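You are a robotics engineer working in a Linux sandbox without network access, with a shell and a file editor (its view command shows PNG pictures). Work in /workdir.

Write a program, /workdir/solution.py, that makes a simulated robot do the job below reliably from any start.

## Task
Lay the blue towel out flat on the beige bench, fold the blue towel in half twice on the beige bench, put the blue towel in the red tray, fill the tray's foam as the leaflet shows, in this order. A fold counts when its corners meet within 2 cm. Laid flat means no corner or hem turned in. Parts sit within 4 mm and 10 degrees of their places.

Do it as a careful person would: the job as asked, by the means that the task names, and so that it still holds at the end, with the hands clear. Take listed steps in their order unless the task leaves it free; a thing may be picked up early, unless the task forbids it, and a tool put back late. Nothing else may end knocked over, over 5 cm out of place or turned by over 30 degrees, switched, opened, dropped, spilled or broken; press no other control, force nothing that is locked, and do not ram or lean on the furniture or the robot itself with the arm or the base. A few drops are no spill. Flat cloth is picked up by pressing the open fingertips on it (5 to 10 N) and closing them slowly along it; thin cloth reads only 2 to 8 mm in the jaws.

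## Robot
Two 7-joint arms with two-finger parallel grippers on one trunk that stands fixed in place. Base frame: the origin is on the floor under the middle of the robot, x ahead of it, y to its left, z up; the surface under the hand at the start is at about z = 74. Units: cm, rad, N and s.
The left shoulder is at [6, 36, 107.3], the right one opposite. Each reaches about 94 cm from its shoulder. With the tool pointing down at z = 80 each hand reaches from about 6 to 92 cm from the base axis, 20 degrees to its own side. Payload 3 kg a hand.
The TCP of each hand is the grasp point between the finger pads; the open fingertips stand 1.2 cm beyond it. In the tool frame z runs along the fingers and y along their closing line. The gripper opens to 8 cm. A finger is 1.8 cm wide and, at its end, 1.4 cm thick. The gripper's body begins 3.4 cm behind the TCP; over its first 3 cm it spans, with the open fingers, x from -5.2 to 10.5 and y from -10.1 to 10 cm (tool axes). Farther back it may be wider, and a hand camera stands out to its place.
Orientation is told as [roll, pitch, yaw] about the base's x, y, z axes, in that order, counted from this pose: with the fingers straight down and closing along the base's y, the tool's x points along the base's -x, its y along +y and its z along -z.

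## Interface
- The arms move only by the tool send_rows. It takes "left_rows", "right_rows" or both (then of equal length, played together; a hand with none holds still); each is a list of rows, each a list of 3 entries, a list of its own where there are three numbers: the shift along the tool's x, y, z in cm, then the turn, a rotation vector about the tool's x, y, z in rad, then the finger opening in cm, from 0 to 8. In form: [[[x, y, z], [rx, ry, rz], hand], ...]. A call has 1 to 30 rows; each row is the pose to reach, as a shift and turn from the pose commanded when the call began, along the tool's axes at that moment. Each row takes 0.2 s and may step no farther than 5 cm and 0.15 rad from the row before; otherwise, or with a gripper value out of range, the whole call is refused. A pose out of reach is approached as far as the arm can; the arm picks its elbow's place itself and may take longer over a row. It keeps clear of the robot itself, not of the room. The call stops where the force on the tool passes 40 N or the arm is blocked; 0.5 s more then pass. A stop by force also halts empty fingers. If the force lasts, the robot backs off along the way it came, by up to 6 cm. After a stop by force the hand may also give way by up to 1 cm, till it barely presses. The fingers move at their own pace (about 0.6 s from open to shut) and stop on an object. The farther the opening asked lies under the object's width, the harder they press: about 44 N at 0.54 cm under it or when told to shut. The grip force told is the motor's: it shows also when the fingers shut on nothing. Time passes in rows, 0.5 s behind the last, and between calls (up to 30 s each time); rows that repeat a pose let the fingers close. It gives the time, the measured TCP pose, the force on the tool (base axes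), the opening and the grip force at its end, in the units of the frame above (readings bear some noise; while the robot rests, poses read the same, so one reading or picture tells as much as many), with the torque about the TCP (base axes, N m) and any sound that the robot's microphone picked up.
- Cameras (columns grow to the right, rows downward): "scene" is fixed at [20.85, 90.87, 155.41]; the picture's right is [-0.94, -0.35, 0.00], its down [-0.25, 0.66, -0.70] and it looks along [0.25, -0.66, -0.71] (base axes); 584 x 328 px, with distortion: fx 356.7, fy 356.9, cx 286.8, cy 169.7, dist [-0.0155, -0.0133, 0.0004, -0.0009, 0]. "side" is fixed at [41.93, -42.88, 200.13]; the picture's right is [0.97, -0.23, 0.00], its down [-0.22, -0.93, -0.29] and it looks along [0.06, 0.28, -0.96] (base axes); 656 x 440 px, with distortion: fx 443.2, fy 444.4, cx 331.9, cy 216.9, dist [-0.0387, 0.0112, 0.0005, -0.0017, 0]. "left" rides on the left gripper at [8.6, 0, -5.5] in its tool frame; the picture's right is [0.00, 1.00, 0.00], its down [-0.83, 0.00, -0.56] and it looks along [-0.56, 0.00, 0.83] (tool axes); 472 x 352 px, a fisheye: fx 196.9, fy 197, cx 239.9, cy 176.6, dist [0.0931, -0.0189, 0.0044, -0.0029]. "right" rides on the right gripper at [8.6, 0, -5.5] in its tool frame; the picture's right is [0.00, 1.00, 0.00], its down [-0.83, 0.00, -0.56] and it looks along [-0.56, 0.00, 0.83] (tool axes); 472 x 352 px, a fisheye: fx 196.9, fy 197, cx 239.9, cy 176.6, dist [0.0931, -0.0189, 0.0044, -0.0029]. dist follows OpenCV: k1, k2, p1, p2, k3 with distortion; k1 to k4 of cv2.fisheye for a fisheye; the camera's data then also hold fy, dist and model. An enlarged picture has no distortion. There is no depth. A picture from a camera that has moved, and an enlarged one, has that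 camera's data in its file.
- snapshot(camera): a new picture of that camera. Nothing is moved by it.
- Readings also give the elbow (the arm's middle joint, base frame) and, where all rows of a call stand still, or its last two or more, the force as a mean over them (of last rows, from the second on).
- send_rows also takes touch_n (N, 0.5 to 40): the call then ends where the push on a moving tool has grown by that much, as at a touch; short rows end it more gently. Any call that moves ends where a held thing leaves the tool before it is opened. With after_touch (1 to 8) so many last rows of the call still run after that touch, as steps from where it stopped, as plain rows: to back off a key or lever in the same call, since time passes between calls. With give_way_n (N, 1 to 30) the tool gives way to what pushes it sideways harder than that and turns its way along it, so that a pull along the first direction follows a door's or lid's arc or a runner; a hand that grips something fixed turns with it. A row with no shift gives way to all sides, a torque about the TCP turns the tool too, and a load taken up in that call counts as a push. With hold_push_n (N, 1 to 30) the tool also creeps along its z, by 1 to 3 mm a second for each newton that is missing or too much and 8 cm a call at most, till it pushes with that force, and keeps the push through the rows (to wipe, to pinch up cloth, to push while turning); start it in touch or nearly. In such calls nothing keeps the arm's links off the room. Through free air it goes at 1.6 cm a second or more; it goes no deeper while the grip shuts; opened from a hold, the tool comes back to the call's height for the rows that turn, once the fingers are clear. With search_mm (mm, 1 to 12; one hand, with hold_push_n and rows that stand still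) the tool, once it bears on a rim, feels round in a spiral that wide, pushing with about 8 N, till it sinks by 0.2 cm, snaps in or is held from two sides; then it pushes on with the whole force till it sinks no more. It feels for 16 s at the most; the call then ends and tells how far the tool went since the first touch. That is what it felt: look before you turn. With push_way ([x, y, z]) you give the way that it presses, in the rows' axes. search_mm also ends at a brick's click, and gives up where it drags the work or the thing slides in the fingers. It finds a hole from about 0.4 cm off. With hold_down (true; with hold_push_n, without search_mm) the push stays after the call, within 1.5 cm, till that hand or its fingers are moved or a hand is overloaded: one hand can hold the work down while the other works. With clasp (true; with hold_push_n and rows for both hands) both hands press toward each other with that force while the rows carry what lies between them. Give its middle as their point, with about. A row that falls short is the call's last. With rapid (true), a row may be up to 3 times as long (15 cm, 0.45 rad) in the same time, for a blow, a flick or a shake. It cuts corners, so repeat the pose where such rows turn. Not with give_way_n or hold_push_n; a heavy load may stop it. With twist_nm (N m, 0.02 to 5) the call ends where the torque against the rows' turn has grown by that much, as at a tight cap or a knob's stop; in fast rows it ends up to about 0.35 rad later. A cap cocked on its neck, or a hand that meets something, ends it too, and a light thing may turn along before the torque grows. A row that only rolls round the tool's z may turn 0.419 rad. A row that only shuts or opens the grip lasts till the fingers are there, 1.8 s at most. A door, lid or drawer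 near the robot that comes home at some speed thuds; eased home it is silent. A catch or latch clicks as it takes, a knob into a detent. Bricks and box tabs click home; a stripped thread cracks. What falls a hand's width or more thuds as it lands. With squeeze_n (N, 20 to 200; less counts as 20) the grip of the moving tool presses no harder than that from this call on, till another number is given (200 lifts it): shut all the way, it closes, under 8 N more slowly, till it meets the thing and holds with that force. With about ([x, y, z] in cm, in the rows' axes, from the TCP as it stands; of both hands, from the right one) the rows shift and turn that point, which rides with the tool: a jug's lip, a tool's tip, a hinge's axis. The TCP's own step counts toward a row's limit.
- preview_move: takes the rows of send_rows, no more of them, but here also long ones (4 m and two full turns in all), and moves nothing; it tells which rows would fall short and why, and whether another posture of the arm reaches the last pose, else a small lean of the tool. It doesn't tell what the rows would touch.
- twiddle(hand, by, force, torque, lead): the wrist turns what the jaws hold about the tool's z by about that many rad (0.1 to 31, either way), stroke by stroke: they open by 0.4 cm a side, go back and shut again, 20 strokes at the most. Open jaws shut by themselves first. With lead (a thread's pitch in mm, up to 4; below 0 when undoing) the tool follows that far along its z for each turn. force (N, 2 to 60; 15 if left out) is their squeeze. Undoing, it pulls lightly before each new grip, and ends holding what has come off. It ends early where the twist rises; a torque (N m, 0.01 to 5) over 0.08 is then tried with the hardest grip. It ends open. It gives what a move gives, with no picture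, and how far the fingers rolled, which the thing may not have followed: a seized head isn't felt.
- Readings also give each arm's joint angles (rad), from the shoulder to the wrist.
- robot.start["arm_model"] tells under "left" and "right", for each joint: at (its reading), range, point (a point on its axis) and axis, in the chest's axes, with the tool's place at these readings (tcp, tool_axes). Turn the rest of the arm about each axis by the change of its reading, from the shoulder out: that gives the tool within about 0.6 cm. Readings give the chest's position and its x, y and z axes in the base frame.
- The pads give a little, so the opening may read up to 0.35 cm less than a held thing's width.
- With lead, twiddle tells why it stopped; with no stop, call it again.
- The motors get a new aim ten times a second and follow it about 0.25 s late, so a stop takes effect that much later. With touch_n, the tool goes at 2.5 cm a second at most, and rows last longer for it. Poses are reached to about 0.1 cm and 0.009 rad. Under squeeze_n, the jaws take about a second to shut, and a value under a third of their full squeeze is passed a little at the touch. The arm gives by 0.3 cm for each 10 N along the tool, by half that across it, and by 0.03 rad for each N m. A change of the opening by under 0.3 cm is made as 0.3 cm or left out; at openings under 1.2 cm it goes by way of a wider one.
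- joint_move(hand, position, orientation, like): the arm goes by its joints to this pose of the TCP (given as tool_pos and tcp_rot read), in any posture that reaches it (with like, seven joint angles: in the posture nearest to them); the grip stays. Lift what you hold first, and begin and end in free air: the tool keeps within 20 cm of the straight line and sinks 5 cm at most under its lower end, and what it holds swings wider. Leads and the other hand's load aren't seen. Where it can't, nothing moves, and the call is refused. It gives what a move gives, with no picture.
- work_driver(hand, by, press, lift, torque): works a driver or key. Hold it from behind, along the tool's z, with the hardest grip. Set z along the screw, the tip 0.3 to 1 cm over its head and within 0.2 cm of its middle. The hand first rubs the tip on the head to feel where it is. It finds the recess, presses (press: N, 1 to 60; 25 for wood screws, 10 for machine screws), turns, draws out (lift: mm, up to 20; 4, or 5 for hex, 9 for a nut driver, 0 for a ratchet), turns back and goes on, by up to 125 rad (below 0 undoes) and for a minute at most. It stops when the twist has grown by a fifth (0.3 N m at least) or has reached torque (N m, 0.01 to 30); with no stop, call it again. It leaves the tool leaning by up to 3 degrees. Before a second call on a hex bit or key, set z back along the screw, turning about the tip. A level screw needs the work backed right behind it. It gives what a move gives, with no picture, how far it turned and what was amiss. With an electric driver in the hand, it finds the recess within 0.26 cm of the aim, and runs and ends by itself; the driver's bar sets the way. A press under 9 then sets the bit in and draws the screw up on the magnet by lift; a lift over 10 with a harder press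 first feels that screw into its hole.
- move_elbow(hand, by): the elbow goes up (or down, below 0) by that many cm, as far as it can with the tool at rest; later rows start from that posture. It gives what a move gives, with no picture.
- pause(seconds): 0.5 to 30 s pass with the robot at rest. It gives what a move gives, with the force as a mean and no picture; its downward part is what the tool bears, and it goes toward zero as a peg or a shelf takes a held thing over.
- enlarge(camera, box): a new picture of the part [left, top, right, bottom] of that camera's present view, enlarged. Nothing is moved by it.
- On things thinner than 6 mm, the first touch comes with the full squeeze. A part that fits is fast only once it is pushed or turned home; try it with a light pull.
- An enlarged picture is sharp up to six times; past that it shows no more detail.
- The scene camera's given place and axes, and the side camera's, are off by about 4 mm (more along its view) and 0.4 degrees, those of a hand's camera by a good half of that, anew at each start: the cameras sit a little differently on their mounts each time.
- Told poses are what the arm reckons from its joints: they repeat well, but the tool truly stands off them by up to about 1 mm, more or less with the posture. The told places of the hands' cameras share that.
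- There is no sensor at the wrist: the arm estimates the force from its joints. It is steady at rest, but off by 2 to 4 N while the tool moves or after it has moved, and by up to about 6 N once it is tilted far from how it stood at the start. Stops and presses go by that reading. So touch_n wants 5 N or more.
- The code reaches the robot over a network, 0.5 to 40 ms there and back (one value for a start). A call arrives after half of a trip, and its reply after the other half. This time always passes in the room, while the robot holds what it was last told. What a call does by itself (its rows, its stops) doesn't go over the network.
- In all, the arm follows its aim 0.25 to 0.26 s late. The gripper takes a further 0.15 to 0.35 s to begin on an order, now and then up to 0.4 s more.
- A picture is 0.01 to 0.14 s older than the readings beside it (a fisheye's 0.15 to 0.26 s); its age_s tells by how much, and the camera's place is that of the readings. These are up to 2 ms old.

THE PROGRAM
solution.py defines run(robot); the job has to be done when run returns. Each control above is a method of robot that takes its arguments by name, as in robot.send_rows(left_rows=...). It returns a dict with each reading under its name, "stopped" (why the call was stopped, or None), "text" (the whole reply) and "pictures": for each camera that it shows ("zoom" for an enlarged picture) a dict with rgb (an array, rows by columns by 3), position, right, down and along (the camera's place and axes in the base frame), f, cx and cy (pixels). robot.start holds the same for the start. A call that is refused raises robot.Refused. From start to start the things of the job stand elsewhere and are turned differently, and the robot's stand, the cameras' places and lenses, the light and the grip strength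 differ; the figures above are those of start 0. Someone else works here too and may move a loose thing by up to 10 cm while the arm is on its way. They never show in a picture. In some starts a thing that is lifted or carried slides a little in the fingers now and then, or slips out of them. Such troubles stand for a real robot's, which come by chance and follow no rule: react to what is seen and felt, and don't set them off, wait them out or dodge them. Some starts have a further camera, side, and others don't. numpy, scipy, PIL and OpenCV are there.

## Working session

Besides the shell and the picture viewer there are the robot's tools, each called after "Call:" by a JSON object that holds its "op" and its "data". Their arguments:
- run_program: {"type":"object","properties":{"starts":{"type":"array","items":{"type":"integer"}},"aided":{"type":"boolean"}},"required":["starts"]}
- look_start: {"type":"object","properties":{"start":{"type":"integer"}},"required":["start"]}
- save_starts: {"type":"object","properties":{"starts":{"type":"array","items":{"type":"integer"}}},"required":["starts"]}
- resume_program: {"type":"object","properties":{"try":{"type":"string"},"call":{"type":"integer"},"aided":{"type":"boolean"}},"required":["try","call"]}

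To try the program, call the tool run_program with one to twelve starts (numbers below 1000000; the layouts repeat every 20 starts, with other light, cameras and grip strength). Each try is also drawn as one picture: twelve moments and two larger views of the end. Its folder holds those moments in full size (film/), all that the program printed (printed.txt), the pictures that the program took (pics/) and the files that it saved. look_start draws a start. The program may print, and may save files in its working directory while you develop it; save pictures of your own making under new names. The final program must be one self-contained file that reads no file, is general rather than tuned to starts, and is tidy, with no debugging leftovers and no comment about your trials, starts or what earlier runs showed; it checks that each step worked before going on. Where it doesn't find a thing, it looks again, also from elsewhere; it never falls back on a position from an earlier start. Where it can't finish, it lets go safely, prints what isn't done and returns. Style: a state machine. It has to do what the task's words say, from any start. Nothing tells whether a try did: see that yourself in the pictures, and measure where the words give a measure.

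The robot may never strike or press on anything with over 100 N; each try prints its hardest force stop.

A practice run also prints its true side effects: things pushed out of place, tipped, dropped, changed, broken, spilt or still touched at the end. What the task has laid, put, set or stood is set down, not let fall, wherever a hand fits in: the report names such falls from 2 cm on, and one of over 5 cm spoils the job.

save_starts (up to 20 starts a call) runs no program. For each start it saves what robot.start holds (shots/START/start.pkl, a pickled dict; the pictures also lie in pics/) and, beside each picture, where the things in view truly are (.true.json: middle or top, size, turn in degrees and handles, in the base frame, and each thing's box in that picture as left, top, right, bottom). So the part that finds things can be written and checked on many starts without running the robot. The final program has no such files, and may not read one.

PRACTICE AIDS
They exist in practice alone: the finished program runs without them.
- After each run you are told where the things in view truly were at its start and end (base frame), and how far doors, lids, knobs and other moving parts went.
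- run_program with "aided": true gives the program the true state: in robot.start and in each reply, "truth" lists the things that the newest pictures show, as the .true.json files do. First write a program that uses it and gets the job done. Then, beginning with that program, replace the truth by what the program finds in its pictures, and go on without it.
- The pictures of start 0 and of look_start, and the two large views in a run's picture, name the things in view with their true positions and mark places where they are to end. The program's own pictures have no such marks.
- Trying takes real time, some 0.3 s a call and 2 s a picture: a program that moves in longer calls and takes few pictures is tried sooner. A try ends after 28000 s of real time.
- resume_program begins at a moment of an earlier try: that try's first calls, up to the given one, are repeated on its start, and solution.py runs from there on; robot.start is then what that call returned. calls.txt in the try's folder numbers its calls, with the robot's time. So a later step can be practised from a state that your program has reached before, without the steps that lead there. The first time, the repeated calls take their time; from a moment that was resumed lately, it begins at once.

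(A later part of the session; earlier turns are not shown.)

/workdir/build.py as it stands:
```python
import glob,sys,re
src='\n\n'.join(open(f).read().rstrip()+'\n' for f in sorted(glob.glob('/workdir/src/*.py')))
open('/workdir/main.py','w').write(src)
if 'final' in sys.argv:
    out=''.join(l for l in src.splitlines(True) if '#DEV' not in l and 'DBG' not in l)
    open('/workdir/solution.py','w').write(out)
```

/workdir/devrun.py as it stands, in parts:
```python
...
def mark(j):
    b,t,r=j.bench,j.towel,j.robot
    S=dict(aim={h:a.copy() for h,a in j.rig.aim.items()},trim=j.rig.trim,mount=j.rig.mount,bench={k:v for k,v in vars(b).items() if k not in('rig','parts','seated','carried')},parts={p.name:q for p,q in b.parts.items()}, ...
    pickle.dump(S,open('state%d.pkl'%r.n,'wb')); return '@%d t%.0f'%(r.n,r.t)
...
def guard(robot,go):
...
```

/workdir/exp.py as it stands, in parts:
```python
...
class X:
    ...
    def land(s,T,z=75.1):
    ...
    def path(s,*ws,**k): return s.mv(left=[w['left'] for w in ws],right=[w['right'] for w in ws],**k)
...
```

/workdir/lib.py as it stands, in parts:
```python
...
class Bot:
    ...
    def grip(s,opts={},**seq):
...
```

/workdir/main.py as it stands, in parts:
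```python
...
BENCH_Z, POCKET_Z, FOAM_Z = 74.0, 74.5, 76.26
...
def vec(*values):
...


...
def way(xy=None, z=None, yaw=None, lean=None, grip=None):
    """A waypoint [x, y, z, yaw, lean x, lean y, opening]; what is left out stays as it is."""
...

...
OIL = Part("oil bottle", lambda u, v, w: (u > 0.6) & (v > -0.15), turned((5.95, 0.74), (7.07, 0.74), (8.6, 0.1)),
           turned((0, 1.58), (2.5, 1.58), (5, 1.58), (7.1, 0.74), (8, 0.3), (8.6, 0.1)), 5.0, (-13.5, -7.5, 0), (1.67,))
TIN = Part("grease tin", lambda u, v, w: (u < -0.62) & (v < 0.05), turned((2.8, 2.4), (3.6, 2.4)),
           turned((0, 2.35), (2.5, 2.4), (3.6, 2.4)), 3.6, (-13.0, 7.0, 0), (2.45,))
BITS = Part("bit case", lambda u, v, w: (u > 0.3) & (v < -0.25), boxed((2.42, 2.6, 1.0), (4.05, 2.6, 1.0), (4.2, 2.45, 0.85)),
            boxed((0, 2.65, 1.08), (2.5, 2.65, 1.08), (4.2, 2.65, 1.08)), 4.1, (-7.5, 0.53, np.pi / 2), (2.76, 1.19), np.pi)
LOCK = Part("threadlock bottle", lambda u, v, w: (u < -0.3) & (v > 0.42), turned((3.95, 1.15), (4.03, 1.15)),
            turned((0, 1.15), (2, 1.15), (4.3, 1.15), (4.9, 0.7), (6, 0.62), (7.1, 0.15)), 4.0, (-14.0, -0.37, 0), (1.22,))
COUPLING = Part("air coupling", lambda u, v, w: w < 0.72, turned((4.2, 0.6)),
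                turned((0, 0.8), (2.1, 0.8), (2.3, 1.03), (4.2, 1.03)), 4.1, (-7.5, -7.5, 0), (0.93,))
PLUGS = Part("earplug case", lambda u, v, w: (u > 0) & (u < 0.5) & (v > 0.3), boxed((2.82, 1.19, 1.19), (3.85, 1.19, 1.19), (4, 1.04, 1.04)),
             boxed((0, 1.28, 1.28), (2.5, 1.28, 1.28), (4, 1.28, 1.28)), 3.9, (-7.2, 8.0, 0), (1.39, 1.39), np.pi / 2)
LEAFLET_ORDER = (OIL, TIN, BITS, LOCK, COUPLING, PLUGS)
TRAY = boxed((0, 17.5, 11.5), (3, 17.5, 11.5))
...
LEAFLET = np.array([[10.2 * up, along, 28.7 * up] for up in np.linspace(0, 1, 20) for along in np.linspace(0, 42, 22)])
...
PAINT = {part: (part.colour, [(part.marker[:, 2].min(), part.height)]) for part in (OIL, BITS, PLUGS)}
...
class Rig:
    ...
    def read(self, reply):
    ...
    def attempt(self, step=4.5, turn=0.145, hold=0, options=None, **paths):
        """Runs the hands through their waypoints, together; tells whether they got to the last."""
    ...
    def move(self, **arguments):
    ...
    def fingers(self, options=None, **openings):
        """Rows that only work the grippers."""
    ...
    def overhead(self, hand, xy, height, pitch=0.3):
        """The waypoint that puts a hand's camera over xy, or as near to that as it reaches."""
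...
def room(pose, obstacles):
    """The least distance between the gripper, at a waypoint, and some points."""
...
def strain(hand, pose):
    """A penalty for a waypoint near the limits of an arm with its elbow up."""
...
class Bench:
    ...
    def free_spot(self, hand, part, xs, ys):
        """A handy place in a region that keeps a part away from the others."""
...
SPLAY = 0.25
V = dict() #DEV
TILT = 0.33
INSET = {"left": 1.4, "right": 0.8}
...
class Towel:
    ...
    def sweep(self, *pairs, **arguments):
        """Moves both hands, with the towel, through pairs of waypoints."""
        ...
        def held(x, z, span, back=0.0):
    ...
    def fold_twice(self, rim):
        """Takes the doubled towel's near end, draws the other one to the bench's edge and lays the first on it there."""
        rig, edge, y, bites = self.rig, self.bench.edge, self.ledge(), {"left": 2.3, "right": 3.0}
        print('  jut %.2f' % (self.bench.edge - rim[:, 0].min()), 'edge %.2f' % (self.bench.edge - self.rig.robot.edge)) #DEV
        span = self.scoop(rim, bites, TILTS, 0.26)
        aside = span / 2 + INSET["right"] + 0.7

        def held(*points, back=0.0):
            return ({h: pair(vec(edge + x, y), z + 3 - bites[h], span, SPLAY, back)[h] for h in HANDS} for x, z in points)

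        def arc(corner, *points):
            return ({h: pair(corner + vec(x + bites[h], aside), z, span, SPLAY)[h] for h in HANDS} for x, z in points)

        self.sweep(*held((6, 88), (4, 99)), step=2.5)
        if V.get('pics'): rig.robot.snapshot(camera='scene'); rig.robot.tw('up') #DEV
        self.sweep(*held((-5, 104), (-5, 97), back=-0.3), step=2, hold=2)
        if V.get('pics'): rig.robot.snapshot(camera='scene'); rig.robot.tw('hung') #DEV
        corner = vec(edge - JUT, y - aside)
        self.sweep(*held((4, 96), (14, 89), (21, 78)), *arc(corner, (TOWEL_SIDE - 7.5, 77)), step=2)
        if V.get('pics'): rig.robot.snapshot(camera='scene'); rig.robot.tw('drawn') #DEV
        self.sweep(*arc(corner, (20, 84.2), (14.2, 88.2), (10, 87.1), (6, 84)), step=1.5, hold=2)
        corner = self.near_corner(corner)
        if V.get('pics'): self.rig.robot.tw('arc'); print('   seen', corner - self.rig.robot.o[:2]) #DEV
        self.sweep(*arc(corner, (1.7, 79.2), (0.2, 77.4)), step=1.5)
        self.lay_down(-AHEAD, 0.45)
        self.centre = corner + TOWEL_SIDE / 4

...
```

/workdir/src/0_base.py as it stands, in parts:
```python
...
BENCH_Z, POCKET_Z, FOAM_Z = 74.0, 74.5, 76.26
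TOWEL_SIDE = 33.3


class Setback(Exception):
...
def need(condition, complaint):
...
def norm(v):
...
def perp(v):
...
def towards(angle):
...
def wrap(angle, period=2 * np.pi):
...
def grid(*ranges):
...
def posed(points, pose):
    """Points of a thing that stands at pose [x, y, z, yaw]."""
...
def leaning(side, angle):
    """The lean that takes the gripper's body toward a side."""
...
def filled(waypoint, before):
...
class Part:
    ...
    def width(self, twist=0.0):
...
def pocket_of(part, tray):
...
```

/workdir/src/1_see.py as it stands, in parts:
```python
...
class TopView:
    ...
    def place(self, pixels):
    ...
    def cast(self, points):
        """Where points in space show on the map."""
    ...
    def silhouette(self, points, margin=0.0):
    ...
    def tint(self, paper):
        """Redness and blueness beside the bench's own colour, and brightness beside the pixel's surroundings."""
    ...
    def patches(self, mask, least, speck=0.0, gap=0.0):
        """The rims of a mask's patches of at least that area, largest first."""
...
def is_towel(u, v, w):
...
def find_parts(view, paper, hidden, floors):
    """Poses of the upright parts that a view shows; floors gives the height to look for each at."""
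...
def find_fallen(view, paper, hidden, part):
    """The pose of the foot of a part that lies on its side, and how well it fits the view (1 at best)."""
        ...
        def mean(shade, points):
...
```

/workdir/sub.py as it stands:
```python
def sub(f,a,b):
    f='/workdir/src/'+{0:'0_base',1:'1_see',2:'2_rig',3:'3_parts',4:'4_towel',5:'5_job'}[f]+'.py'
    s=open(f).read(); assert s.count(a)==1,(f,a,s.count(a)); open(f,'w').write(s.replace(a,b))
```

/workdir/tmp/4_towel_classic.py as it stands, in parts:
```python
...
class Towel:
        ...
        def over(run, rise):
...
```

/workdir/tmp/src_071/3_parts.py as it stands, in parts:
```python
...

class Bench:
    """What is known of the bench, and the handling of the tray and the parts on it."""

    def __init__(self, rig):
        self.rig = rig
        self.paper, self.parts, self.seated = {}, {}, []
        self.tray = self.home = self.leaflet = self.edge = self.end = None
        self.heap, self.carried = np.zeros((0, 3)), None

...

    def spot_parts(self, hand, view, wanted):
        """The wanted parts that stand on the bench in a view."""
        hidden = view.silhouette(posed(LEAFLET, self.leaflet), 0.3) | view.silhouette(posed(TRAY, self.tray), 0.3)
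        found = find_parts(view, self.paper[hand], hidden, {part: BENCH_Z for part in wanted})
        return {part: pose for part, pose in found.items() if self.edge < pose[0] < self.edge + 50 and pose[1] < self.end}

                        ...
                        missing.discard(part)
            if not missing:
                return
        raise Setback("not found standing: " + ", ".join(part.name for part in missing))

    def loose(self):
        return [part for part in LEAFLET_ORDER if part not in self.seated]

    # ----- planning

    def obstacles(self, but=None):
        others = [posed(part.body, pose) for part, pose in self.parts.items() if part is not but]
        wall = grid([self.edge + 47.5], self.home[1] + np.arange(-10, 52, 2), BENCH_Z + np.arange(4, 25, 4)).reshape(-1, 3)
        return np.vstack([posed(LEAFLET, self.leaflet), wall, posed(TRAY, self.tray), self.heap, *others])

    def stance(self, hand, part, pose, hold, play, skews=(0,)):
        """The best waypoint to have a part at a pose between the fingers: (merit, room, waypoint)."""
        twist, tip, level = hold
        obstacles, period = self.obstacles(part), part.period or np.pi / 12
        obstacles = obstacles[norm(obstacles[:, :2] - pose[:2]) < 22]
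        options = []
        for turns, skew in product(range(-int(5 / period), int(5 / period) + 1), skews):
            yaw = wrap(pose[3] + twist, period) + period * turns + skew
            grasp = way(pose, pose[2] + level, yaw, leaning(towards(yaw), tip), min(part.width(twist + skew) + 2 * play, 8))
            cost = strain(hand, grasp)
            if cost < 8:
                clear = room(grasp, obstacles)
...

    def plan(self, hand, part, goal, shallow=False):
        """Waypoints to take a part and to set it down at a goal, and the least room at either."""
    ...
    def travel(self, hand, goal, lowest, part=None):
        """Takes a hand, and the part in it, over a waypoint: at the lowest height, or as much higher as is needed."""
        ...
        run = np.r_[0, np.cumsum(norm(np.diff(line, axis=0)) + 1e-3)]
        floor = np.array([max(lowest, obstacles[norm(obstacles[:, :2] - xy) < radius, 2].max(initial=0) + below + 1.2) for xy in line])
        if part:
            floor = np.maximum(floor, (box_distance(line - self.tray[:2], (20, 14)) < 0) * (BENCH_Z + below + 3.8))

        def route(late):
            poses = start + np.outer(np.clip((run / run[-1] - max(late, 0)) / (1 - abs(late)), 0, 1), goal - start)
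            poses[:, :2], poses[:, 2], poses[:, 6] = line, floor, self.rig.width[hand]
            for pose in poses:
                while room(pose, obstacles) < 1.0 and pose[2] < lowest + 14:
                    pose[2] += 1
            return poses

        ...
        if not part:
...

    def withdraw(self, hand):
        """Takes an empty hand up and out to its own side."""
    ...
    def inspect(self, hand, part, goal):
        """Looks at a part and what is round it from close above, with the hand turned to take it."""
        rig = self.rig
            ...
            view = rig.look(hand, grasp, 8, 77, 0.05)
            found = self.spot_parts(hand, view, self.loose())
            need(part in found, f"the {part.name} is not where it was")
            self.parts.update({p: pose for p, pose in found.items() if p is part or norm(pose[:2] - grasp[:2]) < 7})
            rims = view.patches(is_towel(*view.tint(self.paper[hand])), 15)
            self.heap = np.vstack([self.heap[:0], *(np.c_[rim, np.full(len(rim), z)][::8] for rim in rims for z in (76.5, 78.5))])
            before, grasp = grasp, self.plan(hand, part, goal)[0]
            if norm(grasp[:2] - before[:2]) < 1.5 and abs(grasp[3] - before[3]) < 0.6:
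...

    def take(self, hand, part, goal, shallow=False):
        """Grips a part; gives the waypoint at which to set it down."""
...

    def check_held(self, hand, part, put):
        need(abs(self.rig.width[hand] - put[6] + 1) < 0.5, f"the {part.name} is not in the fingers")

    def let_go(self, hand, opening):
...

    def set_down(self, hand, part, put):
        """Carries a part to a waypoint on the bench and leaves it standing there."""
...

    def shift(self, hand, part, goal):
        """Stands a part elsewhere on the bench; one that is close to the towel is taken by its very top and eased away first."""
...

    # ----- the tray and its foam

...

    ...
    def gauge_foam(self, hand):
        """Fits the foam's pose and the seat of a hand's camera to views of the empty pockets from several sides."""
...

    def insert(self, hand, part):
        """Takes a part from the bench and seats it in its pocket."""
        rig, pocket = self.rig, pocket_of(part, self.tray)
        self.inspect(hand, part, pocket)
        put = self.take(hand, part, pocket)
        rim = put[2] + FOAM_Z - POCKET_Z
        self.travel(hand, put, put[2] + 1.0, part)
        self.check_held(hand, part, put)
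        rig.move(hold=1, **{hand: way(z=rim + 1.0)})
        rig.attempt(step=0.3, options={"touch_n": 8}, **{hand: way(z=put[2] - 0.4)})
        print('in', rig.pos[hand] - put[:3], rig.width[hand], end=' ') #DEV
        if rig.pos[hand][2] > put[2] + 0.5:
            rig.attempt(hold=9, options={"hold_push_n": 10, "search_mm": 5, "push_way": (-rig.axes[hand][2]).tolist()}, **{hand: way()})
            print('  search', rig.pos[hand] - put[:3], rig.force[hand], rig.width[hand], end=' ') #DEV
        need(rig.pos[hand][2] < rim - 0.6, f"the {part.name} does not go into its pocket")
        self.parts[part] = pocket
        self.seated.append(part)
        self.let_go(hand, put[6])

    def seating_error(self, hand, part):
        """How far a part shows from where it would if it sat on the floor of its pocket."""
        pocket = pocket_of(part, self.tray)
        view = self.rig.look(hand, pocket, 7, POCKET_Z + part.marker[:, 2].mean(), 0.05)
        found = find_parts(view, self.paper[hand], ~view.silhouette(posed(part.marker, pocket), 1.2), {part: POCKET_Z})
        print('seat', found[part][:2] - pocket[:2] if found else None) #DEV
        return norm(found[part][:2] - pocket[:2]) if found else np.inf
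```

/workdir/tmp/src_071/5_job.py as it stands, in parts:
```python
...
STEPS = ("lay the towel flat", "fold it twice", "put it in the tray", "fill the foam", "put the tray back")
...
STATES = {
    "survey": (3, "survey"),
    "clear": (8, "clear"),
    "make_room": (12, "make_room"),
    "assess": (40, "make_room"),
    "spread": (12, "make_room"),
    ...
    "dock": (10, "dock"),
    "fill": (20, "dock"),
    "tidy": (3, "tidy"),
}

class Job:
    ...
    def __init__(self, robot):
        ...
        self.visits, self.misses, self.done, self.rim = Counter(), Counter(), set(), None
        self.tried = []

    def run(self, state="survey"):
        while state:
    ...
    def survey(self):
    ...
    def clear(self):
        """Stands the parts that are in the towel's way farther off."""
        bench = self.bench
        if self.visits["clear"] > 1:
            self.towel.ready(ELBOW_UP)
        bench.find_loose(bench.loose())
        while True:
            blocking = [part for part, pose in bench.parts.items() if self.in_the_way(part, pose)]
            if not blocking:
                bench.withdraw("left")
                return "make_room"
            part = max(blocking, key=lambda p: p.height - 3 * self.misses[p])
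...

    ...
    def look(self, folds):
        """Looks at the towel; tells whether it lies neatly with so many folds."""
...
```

```bash
cd /workdir; cat > /tmp/e.py <<'E'
import sys; sys.path.insert(0,'/workdir')
from sub import sub
sub(3,'''class Bench:''','''CARRY = 0.6             # how far over the bench a part is carried
SLANTS = 0.8, -0.62     # how the hand leans before and after it turns a fallen part upright


class Bench:''')
sub(3,'''self.paper, self.parts, self.seated = {}, {}, []''','''self.paper, self.parts, self.seated, self.fallen, self.lost = {}, {}, [], set(), set()''')
s=open('/workdir/src/3_parts.py').read()
a=s.index('    def spot_parts('); b=s.index('    # ----- planning')
s=s[:a]+'''    def spot_parts(self, hand, view):
        """The loose parts on the bench in a view: their poses, and whether they have fallen over."""
        hidden = view.silhouette(posed(LEAFLET, self.leaflet), 0.3) | view.silhouette(posed(TRAY, self.tray), 0.3)
        wanted = [part for part in LEAFLET_ORDER if part not in self.seated]
        found = {part: (pose, False) for part, pose in find_parts(view, self.paper[hand], hidden, dict.fromkeys(wanted, BENCH_Z)).items()}
        for part in PAINT.keys() & wanted:
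            pose, score = find_fallen(view, self.paper[hand], hidden, part)
            if score > (0.7 if part in found else 0.58):
                found[part] = pose, True
            if score > 0.5 and V.get('fall'): print('  fallen', part.name[:3], pose, '%.2f' % score, part in found and found[part][1]) #DEV
        return {part: spot for part, spot in found.items() if self.edge < spot[0][0] < self.edge + 50 and spot[0][1] < self.end}

    def note(self, part, pose, fallen=False):
        self.parts[part] = pose
        self.fallen = self.fallen | {part} if fallen else self.fallen - {part}
        self.lost.discard(part)

    def find_loose(self):
        """Searches the bench from above for the parts that are not in the foam, and stands up those that have fallen."""
        self.lost = set(LEAFLET_ORDER) - set(self.seated)
        self.parts, self.fallen = {part: self.parts[part] for part in self.seated}, set()
        side = self.home[1] + 11.5
        for x, y in ((14, 50), (22, 20), (8, 64), (22, 40), (8, 30), (8, 5)):
            self.withdraw("right")
            self.rig.move(hold=1, left=[way(z=max(90, self.rig.pos["left"][2])),
                                        self.rig.overhead("left", (self.edge + x, side + y), 116)])
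            for centre in grid(self.edge + max(x - 7, 11) + vec(0, 19), side + y + vec(-12, 12)).reshape(-1, 2):
                view = self.rig.look("left", centre, (12, 15), 77, 0.07)
                for part, (pose, fallen) in self.spot_parts("left", view).items():
                    if (np.abs(view.cast(posed(self.shape(part, fallen), pose).mean(0)) - centre) < vec(11.5, 14.5)).all():
                        self.note(part, pose, fallen)
            if not self.lost:
                break
        for part in list(self.fallen):
            self.stand_up("left", part)

    def loose(self):
        return [part for part in LEAFLET_ORDER if part not in self.seated and part not in self.lost]

    def shape(self, part, fallen=None):
        return part.fallen if (part in self.fallen if fallen is None else fallen) else part.body

'''+s[b:]
open('/workdir/src/3_parts.py','w').write(s)
sub(3,"others = [posed(part.body, pose) for","others = [posed(self.shape(part), pose) for")
sub(3,'''    def stance(self, hand, part, pose, hold, play, skews=(0,)):
        """The best waypoint to have a part at a pose between the fingers: (merit, room, waypoint)."""''','''    def stance(self, hand, part, pose, hold, play, skews=(0,), across=None):
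        """The best waypoint to have a part at a pose between the fingers, if may be across a yaw: (merit, room, waypoint)."""''')
sub(3,'''            cost = strain(hand, grasp)
            if cost < 8:''','''            cost = strain(hand, grasp) + (0 if across is None else 1.5 * np.cos(yaw - across) ** 2)
            if cost < 8:''')
sub(3,'''.max(initial=0) + below + 1.2) for xy in line])''','''.max(initial=0) + below + 1.4) for xy in line])''')
sub(3,"(BENCH_Z + below + 3.8))","(BENCH_Z + below + 4.4))")
sub(3,'''line, floor, self.rig.width[hand]
''','''line, floor, self.rig.width[hand]
            if part:
                poses[:, 4:6] = [posed([*start[4:6], 0], vec(0, 0, 0, yaw - start[3]))[:2] for yaw in poses[:, 3]]
''')
sub(3,'''            found = self.spot_parts(hand, view, self.loose())
            need(part in found, f"the {part.name} is not where it was")
            self.parts.update({p: pose for p, pose in found.items() if p is part or norm(pose[:2] - grasp[:2]) < 7})
            rims = view.patches(is_towel(*view.tint(self.paper[hand])), 15)
            self.heap = np.vstack([self.heap[:0], *(np.c_[rim, np.full(len(rim), z)][::8] for rim in rims for z in (76.5, 78.5))])
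''','''            found = {p: pose for p, (pose, fallen) in self.spot_parts(hand, view).items() if not fallen or p is part is COUPLING and 0}
            need(part in found, f"the {part.name} does not stand where it did")
            self.parts.update({p: pose for p, pose in found.items() if p is part or norm(pose[:2] - grasp[:2]) < 7})
            self.note_heap(hand, view)
''')
sub(3," or p is part is COUPLING and 0}","}")
sub(3,'''    def loose(self):''','''    def note_heap(self, hand, view):
        rims = view.patches(is_towel(*view.tint(self.paper[hand])), 15)
        self.heap = np.vstack([self.heap[:0], *(np.c_[rim, np.full(len(rim), z)][::8] for rim in rims for z in (76.5, 78.5))])

    def loose(self):''')
s=open('/workdir/src/3_parts.py').read()
a=s.index('    def take('); b=s.index('    def check_held')
s=s[:a]+'''    def grip(self, hand, part, grasp, put):
        """Comes down round a part at one waypoint and closes on it, to take it to another."""
        rig = self.rig
        rig.move(**{hand: [way(grasp, 87, grasp[3], grasp[4:6], 8), way(z=BENCH_Z + self.shape(part)[:, 2].max() + 2.5, grip=grasp[6])]})
        need(rig.attempt(step=1.5, options={"touch_n": 8}, **{hand: grasp}) or rig.pos[hand][2] < grasp[2] + 0.25,
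             f"a finger met something by the {part.name}")
        rig.fingers({"squeeze_n": 40}, **{hand: [0, 0]})
        self.check_held(hand, part, put)
        self.carried = hand, part, filled(way(grip=put[6]), grasp)

    def take(self, hand, part, goal, shallow=False):
        """Grips a standing part; gives the waypoint at which to set it down."""
        grasp, put, clear = self.plan(hand, part, goal, shallow)
        print('take', hand[0], part.name[:3], '%.1f' % clear, np.round(grasp[:6], 1), np.round(put[3], 1), end=' ') #DEV
        need(clear > -0.5 or shallow, f"no room to take the {part.name}")
        self.grip(hand, part, grasp, put)
        return put

'''+s[b:]
a=s.index('    def set_down('); b=s.index('    def shift')
s=s[:a]+'''    def land(self, hand, put):
        """Lowers the held part till it touches, and leaves it there."""
        self.rig.attempt(step=0.4, options={"touch_n": 6}, **{hand: way(z=put[2] - 1.0)})
        print('set %.2f' % (self.rig.pos[hand][2] - put[2]), self.rig.width[hand]) #DEV
        self.let_go(hand, put[6])

    def set_down(self, hand, part, put):
        """Carries a part to a waypoint on the bench and leaves it there."""
        self.travel(hand, put, put[2] + CARRY, part)
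        self.check_held(hand, part, put)
        self.land(hand, put)

'''+s[b:]
a=s.index('    # ----- the tray and its foam')
s=s[:a]+'''    def examine(self, hand, part):
        """Looks at a part that seems to have fallen from straight above; tells whether it has."""
        middle = posed(self.shape(part), self.parts[part]).mean(0)
        pose = self.rig.overhead(hand, middle, 99)
        pose[2] = max(pose[2], 103 if room(pose, self.obstacles()) < 1 else 0)
        self.rig.fingers(**{hand: 8})
        self.travel(hand, pose, pose[2])
        view = self.rig.look(hand, middle, 9, 77, 0.05)
        found = self.spot_parts(hand, view)
        need(part in found, f"the {part.name} is not where it was")
        self.note(part, *found[part])
        self.note_heap(hand, view)
        return part in self.fallen

    def side_grip(self, hand, part, xy, yaw, tips):
        """The merit of having a fallen part between the fingers with each of some leans, and the waypoint for the first."""
        obstacles, across = self.obstacles(part), part.width(np.pi / 2)
        obstacles, options = obstacles[norm(obstacles[:, :2] - xy) < 24], []
        for turn in wrap(yaw) + 2 * np.pi * vec(-1, 0, 1):
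            poses = [way(xy, BENCH_Z + (3.6 if tip < 0 else 1.45 + 0.3 * tip), turn, leaning(towards(turn), tip), across + 1.8) for tip in tips]
            if strain(hand, poses[0]) < 8:
                options.append((min(min(2 * room(pose, obstacles) - 1, 3) - strain(hand, pose) for pose in poses), poses[0]))
        return max(options, key=lambda option: option[0], default=(-np.inf, None))

    def stand_up(self, hand, part):
        """Grips a fallen part aslant and turns it onto its foot; where that cannot be done, it is first laid in a better place."""
        rig, level = self.rig, max(3.5, part.height - 4)
        for _ in range(3):
            if not self.examine(hand, part):
                return
            pose = self.parts[part]
            xy = pose[:2] + towards(pose[3]) * level
            merit, grasp = self.side_grip(hand, part, xy, pose[3], SLANTS[:1])
            aslant, flip = merit > -0.5, 0
            if not aslant:
                merit, grasp, flip = max(((*self.side_grip(hand, part, xy, pose[3] + f, [0]), f) for f in (0, np.pi)), key=lambda o: o[0])
            need(merit > -4, f"no room to take the fallen {part.name}")
            options = []
            for spot in grid(np.arange(self.edge + 7, self.leaflet[0] - 9, 4), np.arange(self.home[1] + 48, self.end - 6, 4)).reshape(-1, 2):
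                for yaw in np.arange(8) * np.pi / 4:
                    worth, put = self.side_grip(hand, part, spot, yaw, SLANTS)
                    cost, lay = (0, put) if aslant or put is None else self.side_grip(hand, part, spot, yaw + flip, [0])
                    options.append((min(worth, 1.5) + min(cost, 0) - 0.02 * norm(spot - xy), lay, yaw))
            _, put, yaw = max(options, key=lambda option: option[0])
            print('  side', part.name[:3], aslant, '%.1f %.1f' % (merit, _), grasp, put, end=' ') #DEV
            put[6] -= 0.9
            self.grip(hand, part, grasp, put)
            self.travel(hand, put, put[2] + CARRY, part)
            if aslant:
                rig.move(turn=0.1, **{hand: [way(z=put[2] + CARRY + (level - 1) * np.sin(SLANTS[0] - tip), lean=leaning(towards(yaw), tip))
                                             for tip in np.linspace(*SLANTS, 6)[1:]]})
                put[2] = BENCH_Z + level + 0.2
            self.check_held(hand, part, put)
            self.land(hand, put)
            self.note(part, vec(*(put[:2] - towards(yaw) * level * (not aslant)), BENCH_Z, yaw + np.pi / 2 * aslant), not aslant)
        need(not self.examine(hand, part), f"the {part.name} does not stay standing")

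'''+s[a:]
a=s.index('    def insert(')
s=s[:a]+'''    def insert(self, hand, part):
        """Takes a part from the bench and sinks it into its pocket."""
        rig, pocket = self.rig, pocket_of(part, self.tray)
        self.inspect(hand, part, pocket)
        put = self.take(hand, part, pocket)
        rim = put[2] + FOAM_Z - POCKET_Z
        self.travel(hand, put, self.carried[2][2] + CARRY, part)
        self.check_held(hand, part, put)
        rig.move(hold=1, **{hand: way(z=rim + 1.8)})
        rig.attempt(step=0.3, options={"touch_n": 8}, **{hand: way(z=put[2] - 0.4)})
        touched = rig.pos[hand][2]
        print('in', rig.pos[hand] - put[:3], rig.width[hand], end=' ') #DEV
        if touched > put[2] + 0.8:
            rig.attempt(hold=9, options={"hold_push_n": 10, "search_mm": 5, "push_way": (-rig.axes[hand][2]).tolist()}, **{hand: way()})
            print('  search', rig.pos[hand] - put[:3], rig.force[hand], rig.width[hand], end=' ') #DEV
        self.carried[2][2] += max(0, touched - rim)
        need(rig.pos[hand][2] < max(rim - 0.7, touched - 1.3), f"the {part.name} does not go into its pocket")
        self.parts[part] = pocket
        self.seated.append(part)
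        self.let_go(hand, put[6])

    def sits(self, hand, part):
        """Whether a part shows where it would if it sat on the floor of its pocket."""
        pocket = pocket_of(part, self.tray)
        view = self.rig.look(hand, pocket, 7, POCKET_Z + part.marker[:, 2].mean(), 0.05)
        found = find_parts(view, self.paper[hand], ~view.silhouette(posed(part.marker, pocket), 1.2), {part: POCKET_Z})
        print('seat', found[part][:2] - pocket[:2] if found else None) #DEV
        return part in found and norm(found[part][:2] - pocket[:2]) < 0.28

    def reseat(self, hand, part):
        """Straightens a part that sits askew in its pocket between the jaws, from another side than before, and presses it down."""
        rig, pocket = self.rig, pocket_of(part, self.tray)
        holds = [(twist, 0, part.waist + 0.35) for twist in ((0, np.pi / 2) if part is BITS else (0,))]
        _, clear, grasp = max((self.stance(hand, part, pocket, hold, 1.1, across=rig.aim[hand][3]) for hold in holds), key=lambda s: s[0])
        need(clear > -0.3, f"no room to get at the {part.name}")
        print('  reseat', '%.1f' % clear, grasp, end=' ') #DEV
        rig.move(**{hand: [way(grasp, 87, grasp[3], (0, 0), 8), way(z=POCKET_Z + part.height + 3.5, grip=grasp[6])]})
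        rig.attempt(step=1.0, options={"touch_n": 8}, **{hand: grasp})
        rig.fingers({"squeeze_n": 25}, **{hand: [0, 0]})
        if rig.width[hand] > 1:
            rig.attempt(step=0.3, options={"touch_n": 8}, **{hand: way(z=grasp[2] - 0.9)})
        print(rig.pos[hand][2] - grasp[2], rig.width[hand], end=' ') #DEV
        self.let_go(hand, max(rig.width[hand] + 0.9, grasp[6] - 1.3))
'''
open('/workdir/src/3_parts.py','w').write(s)
sub(5,'''        bench.find_loose(bench.loose())
        while True:''','''        bench.find_loose()
        while True:''')
sub(5,'''        bench.find_loose(bench.loose())
        bench.gauge_foam("left")
        return "fill"
''','''        bench.find_loose()
        need(not bench.lost or self.visits["dock"] > 3, "not in sight: " + ", ".join(part.name for part in bench.lost))
        if not bench.loose():
            return "tidy"
        bench.gauge_foam("left")
        return "fill"
''')
sub(5,'''        bench = self.bench
        part = bench.loose()[0]
        bench.insert("left", part)
        bench.seating_error("left", part)
        if bench.loose():
            return "fill"
        self.done.add(STEPS[3])
        return "tidy"
''','''        self.bench.insert("left", self.bench.loose()[0])
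        return "seat"

    def seat(self):
        """Checks the part that went in last, and works it home if it sits askew."""
        bench, part = self.bench, self.bench.seated[-1]
        for tries in range(4):
            if bench.sits("left", part):
                self.home.add(part)
                break
            if tries < 3:
                bench.reseat("left", part)
        if len(self.home) == len(LEAFLET_ORDER):
            self.done.add(STEPS[3])
        return "fill" if bench.loose() else "tidy"
''')
sub(5,'''    "fill": (20, "dock"),
''','''    "fill": (20, "dock"),
    "seat": (6, "dock"),
''')
sub(5,"        self.tried = []\n\n","        self.tried, self.home = [], set()\n\n")
# fold 2: hang the strip free
sub(4,"self.sweep(*held((6, 88), (4, 99)), step=2.5)","self.sweep(*held((6, 88), (5, 100), (4, 110)), step=2.5)")
sub(4,"self.sweep(*held((-5, 104), (-5, 97), back=-0.3), step=2, hold=2)","self.sweep(*held((-4, 110), (-4, 110), (-4, 101), back=-0.15), step=1.5, hold=2)")
sub(4,"V = dict() #DEV\n","")
sub(0,"TOWEL_SIDE = 33.3\n","TOWEL_SIDE = 33.3\nV = dict() #DEV\n")
E
python /tmp/e.py; sed -i "s/not in('rig','parts','seated','carried')/not in('rig','parts','seated','carried','fallen','lost')/" devrun.py; python build.py; python -c "import main"; grep -n "self.home" src/5_job.py
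```

```text
32:        self.tried, self.home = [], set()
212:                self.home.add(part)
216:        if len(self.home) == len(LEAFLET_ORDER):
```

```bash
cd /workdir; sed -i 's/self.tried, self.home = /self.tried, self.sitting = /; s/self.home.add(part)/self.sitting.add(part)/; s/len(self.home) ==/len(self.sitting) ==/' src/5_job.py; python build.py; cat >> devrun.py <<'E'
def truth(r,parts=LEAFLET_ORDER):
    print('   T',' '.join('%s %s t%s y%s'%(p.name[:3],r.truth[p.name]['centre'],r.truth[p.name].get('tilt'),r.truth[p.name]['yaw']) for p in parts if p.name in r.truth))
def topple(j,part):
    b,rig=j.bench,j.rig; goal=b.parts[part].copy(); b.inspect('left',part,goal); put=b.take('left',part,b.parts[part]); a=rig.aim['left']
    tip=a[4:6]@perp(towards(a[3])); d=0.75 if tip<0.2 else -0.75
    if part is BITS and rig.width['left']<3: lean=a[4:6]+leaning(perp(towards(a[3])),0.7); z=a[2]+4
    else: lean=a[4:6]+leaning(towards(a[3]),d); z=a[2]+0.5
    rig.move(left=[way(z=z),way(lean=lean)]); b.let_go('left',6); print()
def falls(j,r):
    main.V['fall']=1; j.survey(); b,rig=j.bench,j.rig; j.clear()
    if r.no%2:
        spot=b.free_spot('left',OIL,(b.edge+10,b.leaflet[0]-12),(b.home[1]+50,b.end-10))
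        for tip in (-0.8,0.95):
            yaw=-1.57; p=way(spot,92,yaw,leaning(towards(yaw),tip),0); rig.move(left=[way(z=100),filled(way(z=100),p),p])
            print('room',room(filled(way(z=80),p),b.obstacles()))
            if room(filled(way(z=79),p),b.obstacles())>0.3: rig.move(left=way(z=81)); rig.attempt(step=.4,options={'touch_n':6},left=way(z=75)); print('tip',tip,rig.pos['left'])
            rig.move(left=way(z=95))
        b.withdraw('left')
    for group in ((OIL,COUPLING,BITS),(LOCK,PLUGS)):
        for part in group:
            try: topple(j,part)
            except Setback as e: print('topple',e); j.let_go()
        for k in range(2):
            try: b.find_loose(); print('found; lost',[p.name for p in b.lost]); truth(r); break
            except (Setback,r.Refused) as e: print('SETBACK',e); j.let_go(); truth(r)
    r.snapshot(camera='scene'); truth(r)
def sabotage(j):
    b,rig=j.bench,j.rig; let_go=b.let_go; seen=set()
    def bad(hand,opening):
        if b.carried and b.carried[1] in b.seated and b.carried[1] not in seen:
            seen.add(b.carried[1]); a=rig.aim[hand].copy(); d=towards(len(seen)*2.1)*(0.7 if b.carried[1] in(TIN,OIL,BITS) else 0.5)
            rig.move(**{hand:[way(z=a[2]+2.2),way(a[:2]+d)]}); opening+=1
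        let_go(hand,opening)
    b.let_go=bad; sits=b.sits
    def s2(h,p): ok=sits(h,p); truth(j.robot,[p]); return ok
    b.sits=s2
def once(j):
    ft=j.fold_twice
    def f():
        try: return ft()
        except Setback as e: print('STOP',e); j.let_go(); return None
    j.fold_twice=f
E
cat > solution.py <<'E'
import sys; sys.path.insert(0,'/workdir')
from devrun import *
def go(j,r):
    if r.no in(219,222): return falls(j,r)
    main.V['pics']=1
    main.STATES.update(fold_twice=(1,'make_room'),stow=(1,'tidy'),spread=(3,'make_room'),fold_once=(1,'tidy'),tidy=(0,'tidy'),dock=(2,'dock'))
    once(j)
    if r.no==204: sabotage(j)
    j.run()
def run(robot): guard(robot,go)
E
```

```text
(no output)
```

Call:
{"op": "run_program", "data": {"starts": [202,204,207,217,219,222], "aided": true}}

```text
start 202: the program ran to its end; ended at 288 s after 150 calls; force stops 1, the hardest at 40 N; side effects: none; picture: runs/072_start202/film.png
truly, at the start (base frame, cm): blue towel middle [59.9, 1.6, 75.9], its own corners [[63.9, 3.6, 74.1], [69.9, -1.8, 76.3], [63.1, -9.8, 74.1], [48.5, 10.2, 74.1]], 33% lying open; beige bench top [64.8, 8.0, 74.0], turned -90.0 degrees; red tray top [68.0, -24.0, 74.4], turned -90.0 degrees; grease tin middle [46.7, 27.1, 75.8], turned 142.0 degrees; oil bottle middle [66.4, 23.7, 78.3], turned 120.0 degrees; threadlock bottle middle [51.2, 35.3, 77.5], turned 131.0 degrees; bit case middle [60.3, 52.2, 76.1], turned 139.0 degrees; earplug case middle [58.2, 38.8, 76.0], turned -3.0 degrees; air coupling middle [59.1, 27.8, 76.1], turned 54.0 degrees; red tray middle [61.5, -24.0, 75.5], turned -90.0 degrees; leaflet middle [81.4, 46.5, 88.3], turned -90.0 degrees
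truly, at the end (base frame, cm): blue towel middle [45.4, -0.5, 74.2], its own corners [[38.5, -11.3, 72.2], [38.3, -5.5, 74.5], [38.3, -5.3, 73.9], [38.2, -10.6, 72.7]], 28% lying open; beige bench top [64.8, 8.0, 74.0], turned -90.0 degrees; red tray top [68.0, -31.0, 74.4], turned -91.0 degrees; grease tin middle [64.0, 61.9, 75.8], turned 143.0 degrees; oil bottle middle [47.0, 48.0, 78.3], turned -111.0 degrees; threadlock bottle middle [51.2, 35.3, 77.5], turned 131.0 degrees; bit case middle [60.3, 52.2, 76.1], turned 139.0 degrees; earplug case middle [58.2, 38.8, 76.0], turned -3.0 degrees; air coupling middle [53.0, 60.0, 76.1], turned 68.0 degrees; leaflet middle [81.4, 46.5, 88.3], turned -90.0 degrees; red tray middle [61.5, -30.9, 75.5], turned -91.0 degrees

start 204: the program ran to its end; ended at 0 s after 0 calls; force stops 0; side effects: none; picture: runs/072_start204/film.png
truly, at the start (base frame, cm): blue towel middle [71.4, 5.6, 76.0], its own corners [[73.8, 6.3, 74.1], [79.7, -1.6, 75.3], [75.1, -6.2, 75.9], [62.4, 13.8, 77.1]], 29% lying open; beige bench top [69.8, 3.0, 74.0], turned -90.0 degrees; red tray top [73.0, -29.0, 74.4], turned -90.0 degrees; grease tin middle [65.1, 15.6, 75.8], turned -90.0 degrees; oil bottle middle [50.9, 31.8, 78.3], turned -137.0 degrees; threadlock bottle middle [57.0, 46.1, 77.5], turned 121.0 degrees; bit case middle [68.8, 24.3, 76.1], turned -10.0 degrees; earplug case middle [69.6, 30.0, 76.0], turned -17.0 degrees; air coupling middle [62.7, 37.2, 76.1], turned 115.0 degrees; leaflet middle [86.0, 40.6, 88.3], turned -89.0 degrees; red tray middle [66.5, -29.0, 75.5], turned -90.0 degrees
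truly, at the end (base frame, cm): blue towel middle [71.4, 5.6, 76.0], its own corners [[73.8, 6.3, 74.1], [79.7, -1.6, 75.3], [75.1, -6.2, 75.9], [62.4, 13.8, 77.1]], 29% lying open; beige bench top [69.8, 3.0, 74.0], turned -90.0 degrees; red tray top [73.0, -29.0, 74.4], turned -90.0 degrees; grease tin middle [65.1, 15.6, 75.8], turned -90.0 degrees; oil bottle middle [50.9, 31.8, 78.3], turned -137.0 degrees; threadlock bottle middle [57.0, 46.1, 77.5], turned 121.0 degrees; bit case middle [68.8, 24.3, 76.1], turned -10.0 degrees; earplug case middle [69.6, 30.0, 76.0], turned -17.0 degrees; air coupling middle [62.7, 37.2, 76.1], turned 115.0 degrees; leaflet middle [86.0, 40.6, 88.3], turned -89.0 degrees; red tray middle [66.5, -29.0, 75.5], turned -90.0 degrees

start 207: the program ran to its end; ended at 353 s after 186 calls; force stops 1, the hardest at 45 N; side effects: none; picture: runs/072_start207/film.png
truly, at the start (base frame, cm): blue towel middle [58.8, -5.0, 75.8], its own corners [[62.5, -4.6, 74.1], [67.1, -12.5, 75.4], [58.8, -17.3, 74.3], [51.8, 5.4, 74.1]], 32% lying open; beige bench top [59.7, -2.0, 74.0], turned -90.0 degrees; red tray top [63.0, -34.0, 74.4], turned -90.0 degrees; grease tin middle [49.9, 43.0, 75.8], turned 33.0 degrees; oil bottle middle [51.8, 16.9, 78.3], turned 7.0 degrees; threadlock bottle middle [54.1, 24.4, 77.5], turned 53.0 degrees; bit case middle [46.1, 10.9, 76.1], turned 75.0 degrees; earplug case middle [64.0, 15.6, 76.0], turned -155.0 degrees; air coupling middle [54.2, 9.3, 76.1], turned 110.0 degrees; leaflet middle [76.3, 35.8, 88.3], turned -90.0 degrees; red tray middle [56.5, -34.0, 75.5], turned -90.0 degrees
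truly, at the end (base frame, cm): blue towel middle [40.7, -5.5, 74.3], its own corners [[33.8, -11.5, 74.3], [32.5, -13.4, 72.2], [32.8, -16.2, 72.6], [33.4, -11.3, 74.3]], 29% lying open; beige bench top [59.7, -2.0, 74.0], turned -90.0 degrees; red tray top [63.3, -41.2, 74.4], turned -91.0 degrees; grease tin middle [49.9, 43.0, 75.8], turned 33.0 degrees; oil bottle middle [42.1, 22.5, 78.3], turned 62.0 degrees; threadlock bottle middle [54.1, 24.4, 77.5], turned 53.0 degrees; bit case middle [43.3, 36.0, 76.1], turned 1.0 degrees; earplug case middle [60.0, 42.9, 76.0], turned -180.0 degrees; air coupling middle [60.1, 32.9, 76.1], turned 45.0 degrees; leaflet middle [76.3, 35.8, 88.3], turned -90.0 degrees; red tray middle [56.8, -41.1, 75.5], turned -91.0 degrees

start 217: the program ran to its end; ended at 257 s after 142 calls; force stops 5, the hardest at 40 N; side effects: none; picture: runs/072_start217/film.png
truly, at the start (base frame, cm): blue towel middle [55.0, 3.4, 76.0], its own corners [[57.7, 6.4, 74.1], [66.2, 2.1, 75.9], [62.4, -7.3, 74.1], [41.3, 8.3, 74.1]], 34% lying open; beige bench top [49.7, 8.0, 74.0], turned -90.0 degrees; red tray top [53.0, -24.0, 74.4], turned -90.0 degrees; grease tin middle [48.9, 43.4, 75.8], turned 54.0 degrees; oil bottle middle [34.1, 40.8, 78.3], turned 172.0 degrees; threadlock bottle middle [39.1, 27.9, 77.5], turned -106.0 degrees; bit case middle [36.5, 50.0, 76.1], turned 0.0 degrees; earplug case middle [34.4, 31.3, 76.0], turned 15.0 degrees; air coupling middle [33.4, 14.4, 76.1], turned -70.0 degrees; leaflet middle [64.3, 44.8, 88.3], turned -84.0 degrees; red tray middle [46.5, -24.0, 75.5], turned -90.0 degrees
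truly, at the end (base frame, cm): blue towel middle [30.5, -3.1, 74.2], its own corners [[24.5, -10.8, 74.8], [22.3, -11.2, 72.8], [22.8, -12.7, 73.2], [24.5, -11.2, 75.1]], 26% lying open; beige bench top [49.7, 8.0, 74.0], turned -90.0 degrees; red tray top [53.1, -30.8, 74.4], turned -91.0 degrees; grease tin middle [48.9, 43.4, 75.8], turned 54.0 degrees; oil bottle middle [34.1, 40.8, 78.3], turned 172.0 degrees; threadlock bottle middle [45.1, 33.1, 77.5], turned -93.0 degrees; bit case middle [36.5, 50.0, 76.1], turned 0.0 degrees; earplug case middle [34.4, 31.3, 76.0], turned 15.0 degrees; air coupling middle [46.1, 53.2, 76.1], turned -5.0 degrees; leaflet middle [64.3, 44.8, 88.3], turned -84.0 degrees; red tray middle [46.6, -30.7, 75.5], turned -91.0 degrees

start 219: the program ran to its end; ended at 438 s after 261 calls; force stops 0; side effects: none; picture: runs/072_start219/film.png
truly, at the start (base frame, cm): blue towel middle [68.7, 7.5, 76.0], its own corners [[73.6, 9.3, 74.1], [78.0, 3.8, 76.2], [71.7, -4.6, 74.1], [58.0, 16.5, 74.2]], 30% lying open; beige bench top [64.7, 3.0, 74.0], turned -90.0 degrees; red tray top [68.0, -29.0, 74.4], turned -90.0 degrees; grease tin middle [66.3, 45.3, 75.8], turned -50.0 degrees; oil bottle middle [53.7, 51.0, 78.3], turned -173.0 degrees; threadlock bottle middle [58.4, 24.5, 77.5], turned 61.0 degrees; bit case middle [66.8, 30.2, 76.1], turned -81.0 degrees; earplug case middle [57.6, 39.5, 76.0], turned 71.0 degrees; air coupling middle [56.4, 19.5, 76.1], turned -114.0 degrees; red tray middle [61.5, -29.0, 75.5], turned -90.0 degrees; leaflet middle [80.8, 37.8, 88.3], turned -91.0 degrees
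truly, at the end (base frame, cm): blue towel middle [68.7, 7.5, 76.0], its own corners [[73.6, 9.3, 74.1], [78.0, 3.8, 76.2], [71.7, -4.6, 74.1], [58.0, 16.5, 74.2]], 30% lying open; beige bench top [64.7, 3.0, 74.0], turned -90.0 degrees; red tray top [68.0, -29.0, 74.4], turned -90.0 degrees; grease tin middle [66.3, 45.3, 75.8], turned -50.0 degrees; oil bottle middle [50.7, 49.4, 75.6], turned 107.0 degrees; threadlock bottle middle [54.9, 23.4, 77.5], turned -80.0 degrees; bit case middle [57.8, 56.5, 75.1], turned 44.0 degrees; earplug case middle [46.6, 30.6, 76.2], turned -91.0 degrees; air coupling middle [45.4, 28.4, 75.0], turned 84.0 degrees; leaflet middle [80.8, 37.8, 88.3], turned -91.0 degrees; red tray middle [61.5, -29.0, 75.5], turned -90.0 degrees

start 222: the program ran to its end; ended at 311 s after 178 calls; force stops 0; side effects: none; picture: runs/072_start222/film.png
truly, at the start (base frame, cm): blue towel middle [59.9, 1.6, 75.9], its own corners [[63.9, 3.6, 74.1], [69.9, -1.8, 76.3], [63.1, -9.8, 74.1], [48.5, 10.3, 74.1]], 33% lying open; beige bench top [64.7, 8.0, 74.0], turned -90.0 degrees; red tray top [68.0, -24.0, 74.4], turned -90.0 degrees; grease tin middle [46.7, 27.1, 75.8], turned 143.0 degrees; oil bottle middle [66.3, 23.7, 78.3], turned 120.0 degrees; threadlock bottle middle [51.2, 35.4, 77.5], turned 131.0 degrees; bit case middle [60.3, 52.2, 76.1], turned 139.0 degrees; earplug case middle [58.2, 38.8, 76.0], turned -3.0 degrees; air coupling middle [59.1, 27.8, 76.1], turned 54.0 degrees; red tray middle [61.5, -24.0, 75.5], turned -90.0 degrees; leaflet middle [81.4, 46.5, 88.3], turned -90.0 degrees
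truly, at the end (base frame, cm): blue towel middle [59.9, 1.6, 75.9], its own corners [[63.9, 3.6, 74.1], [69.9, -1.8, 76.3], [63.1, -9.8, 74.1], [48.5, 10.3, 74.1]], 33% lying open; beige bench top [64.7, 8.0, 74.0], turned -90.0 degrees; red tray top [68.0, -24.0, 74.4], turned -90.0 degrees; grease tin middle [51.5, 59.9, 75.8], turned 137.0 degrees; oil bottle middle [44.1, 47.1, 75.6], turned -69.0 degrees; threadlock bottle middle [55.3, 23.9, 77.5], turned 34.0 degrees; bit case middle [60.3, 52.1, 76.1], turned 132.0 degrees; earplug case middle [63.2, 36.1, 76.0], turned 90.0 degrees; air coupling middle [63.2, 23.7, 76.1], turned -48.0 degrees; leaflet middle [82.7, 46.5, 88.3], turned -90.0 degrees; red tray middle [61.5, -24.0, 75.5], turned -90.0 degrees; cross brace middle [58.5, -74.0, 73.7], turned -90.0 degrees
```

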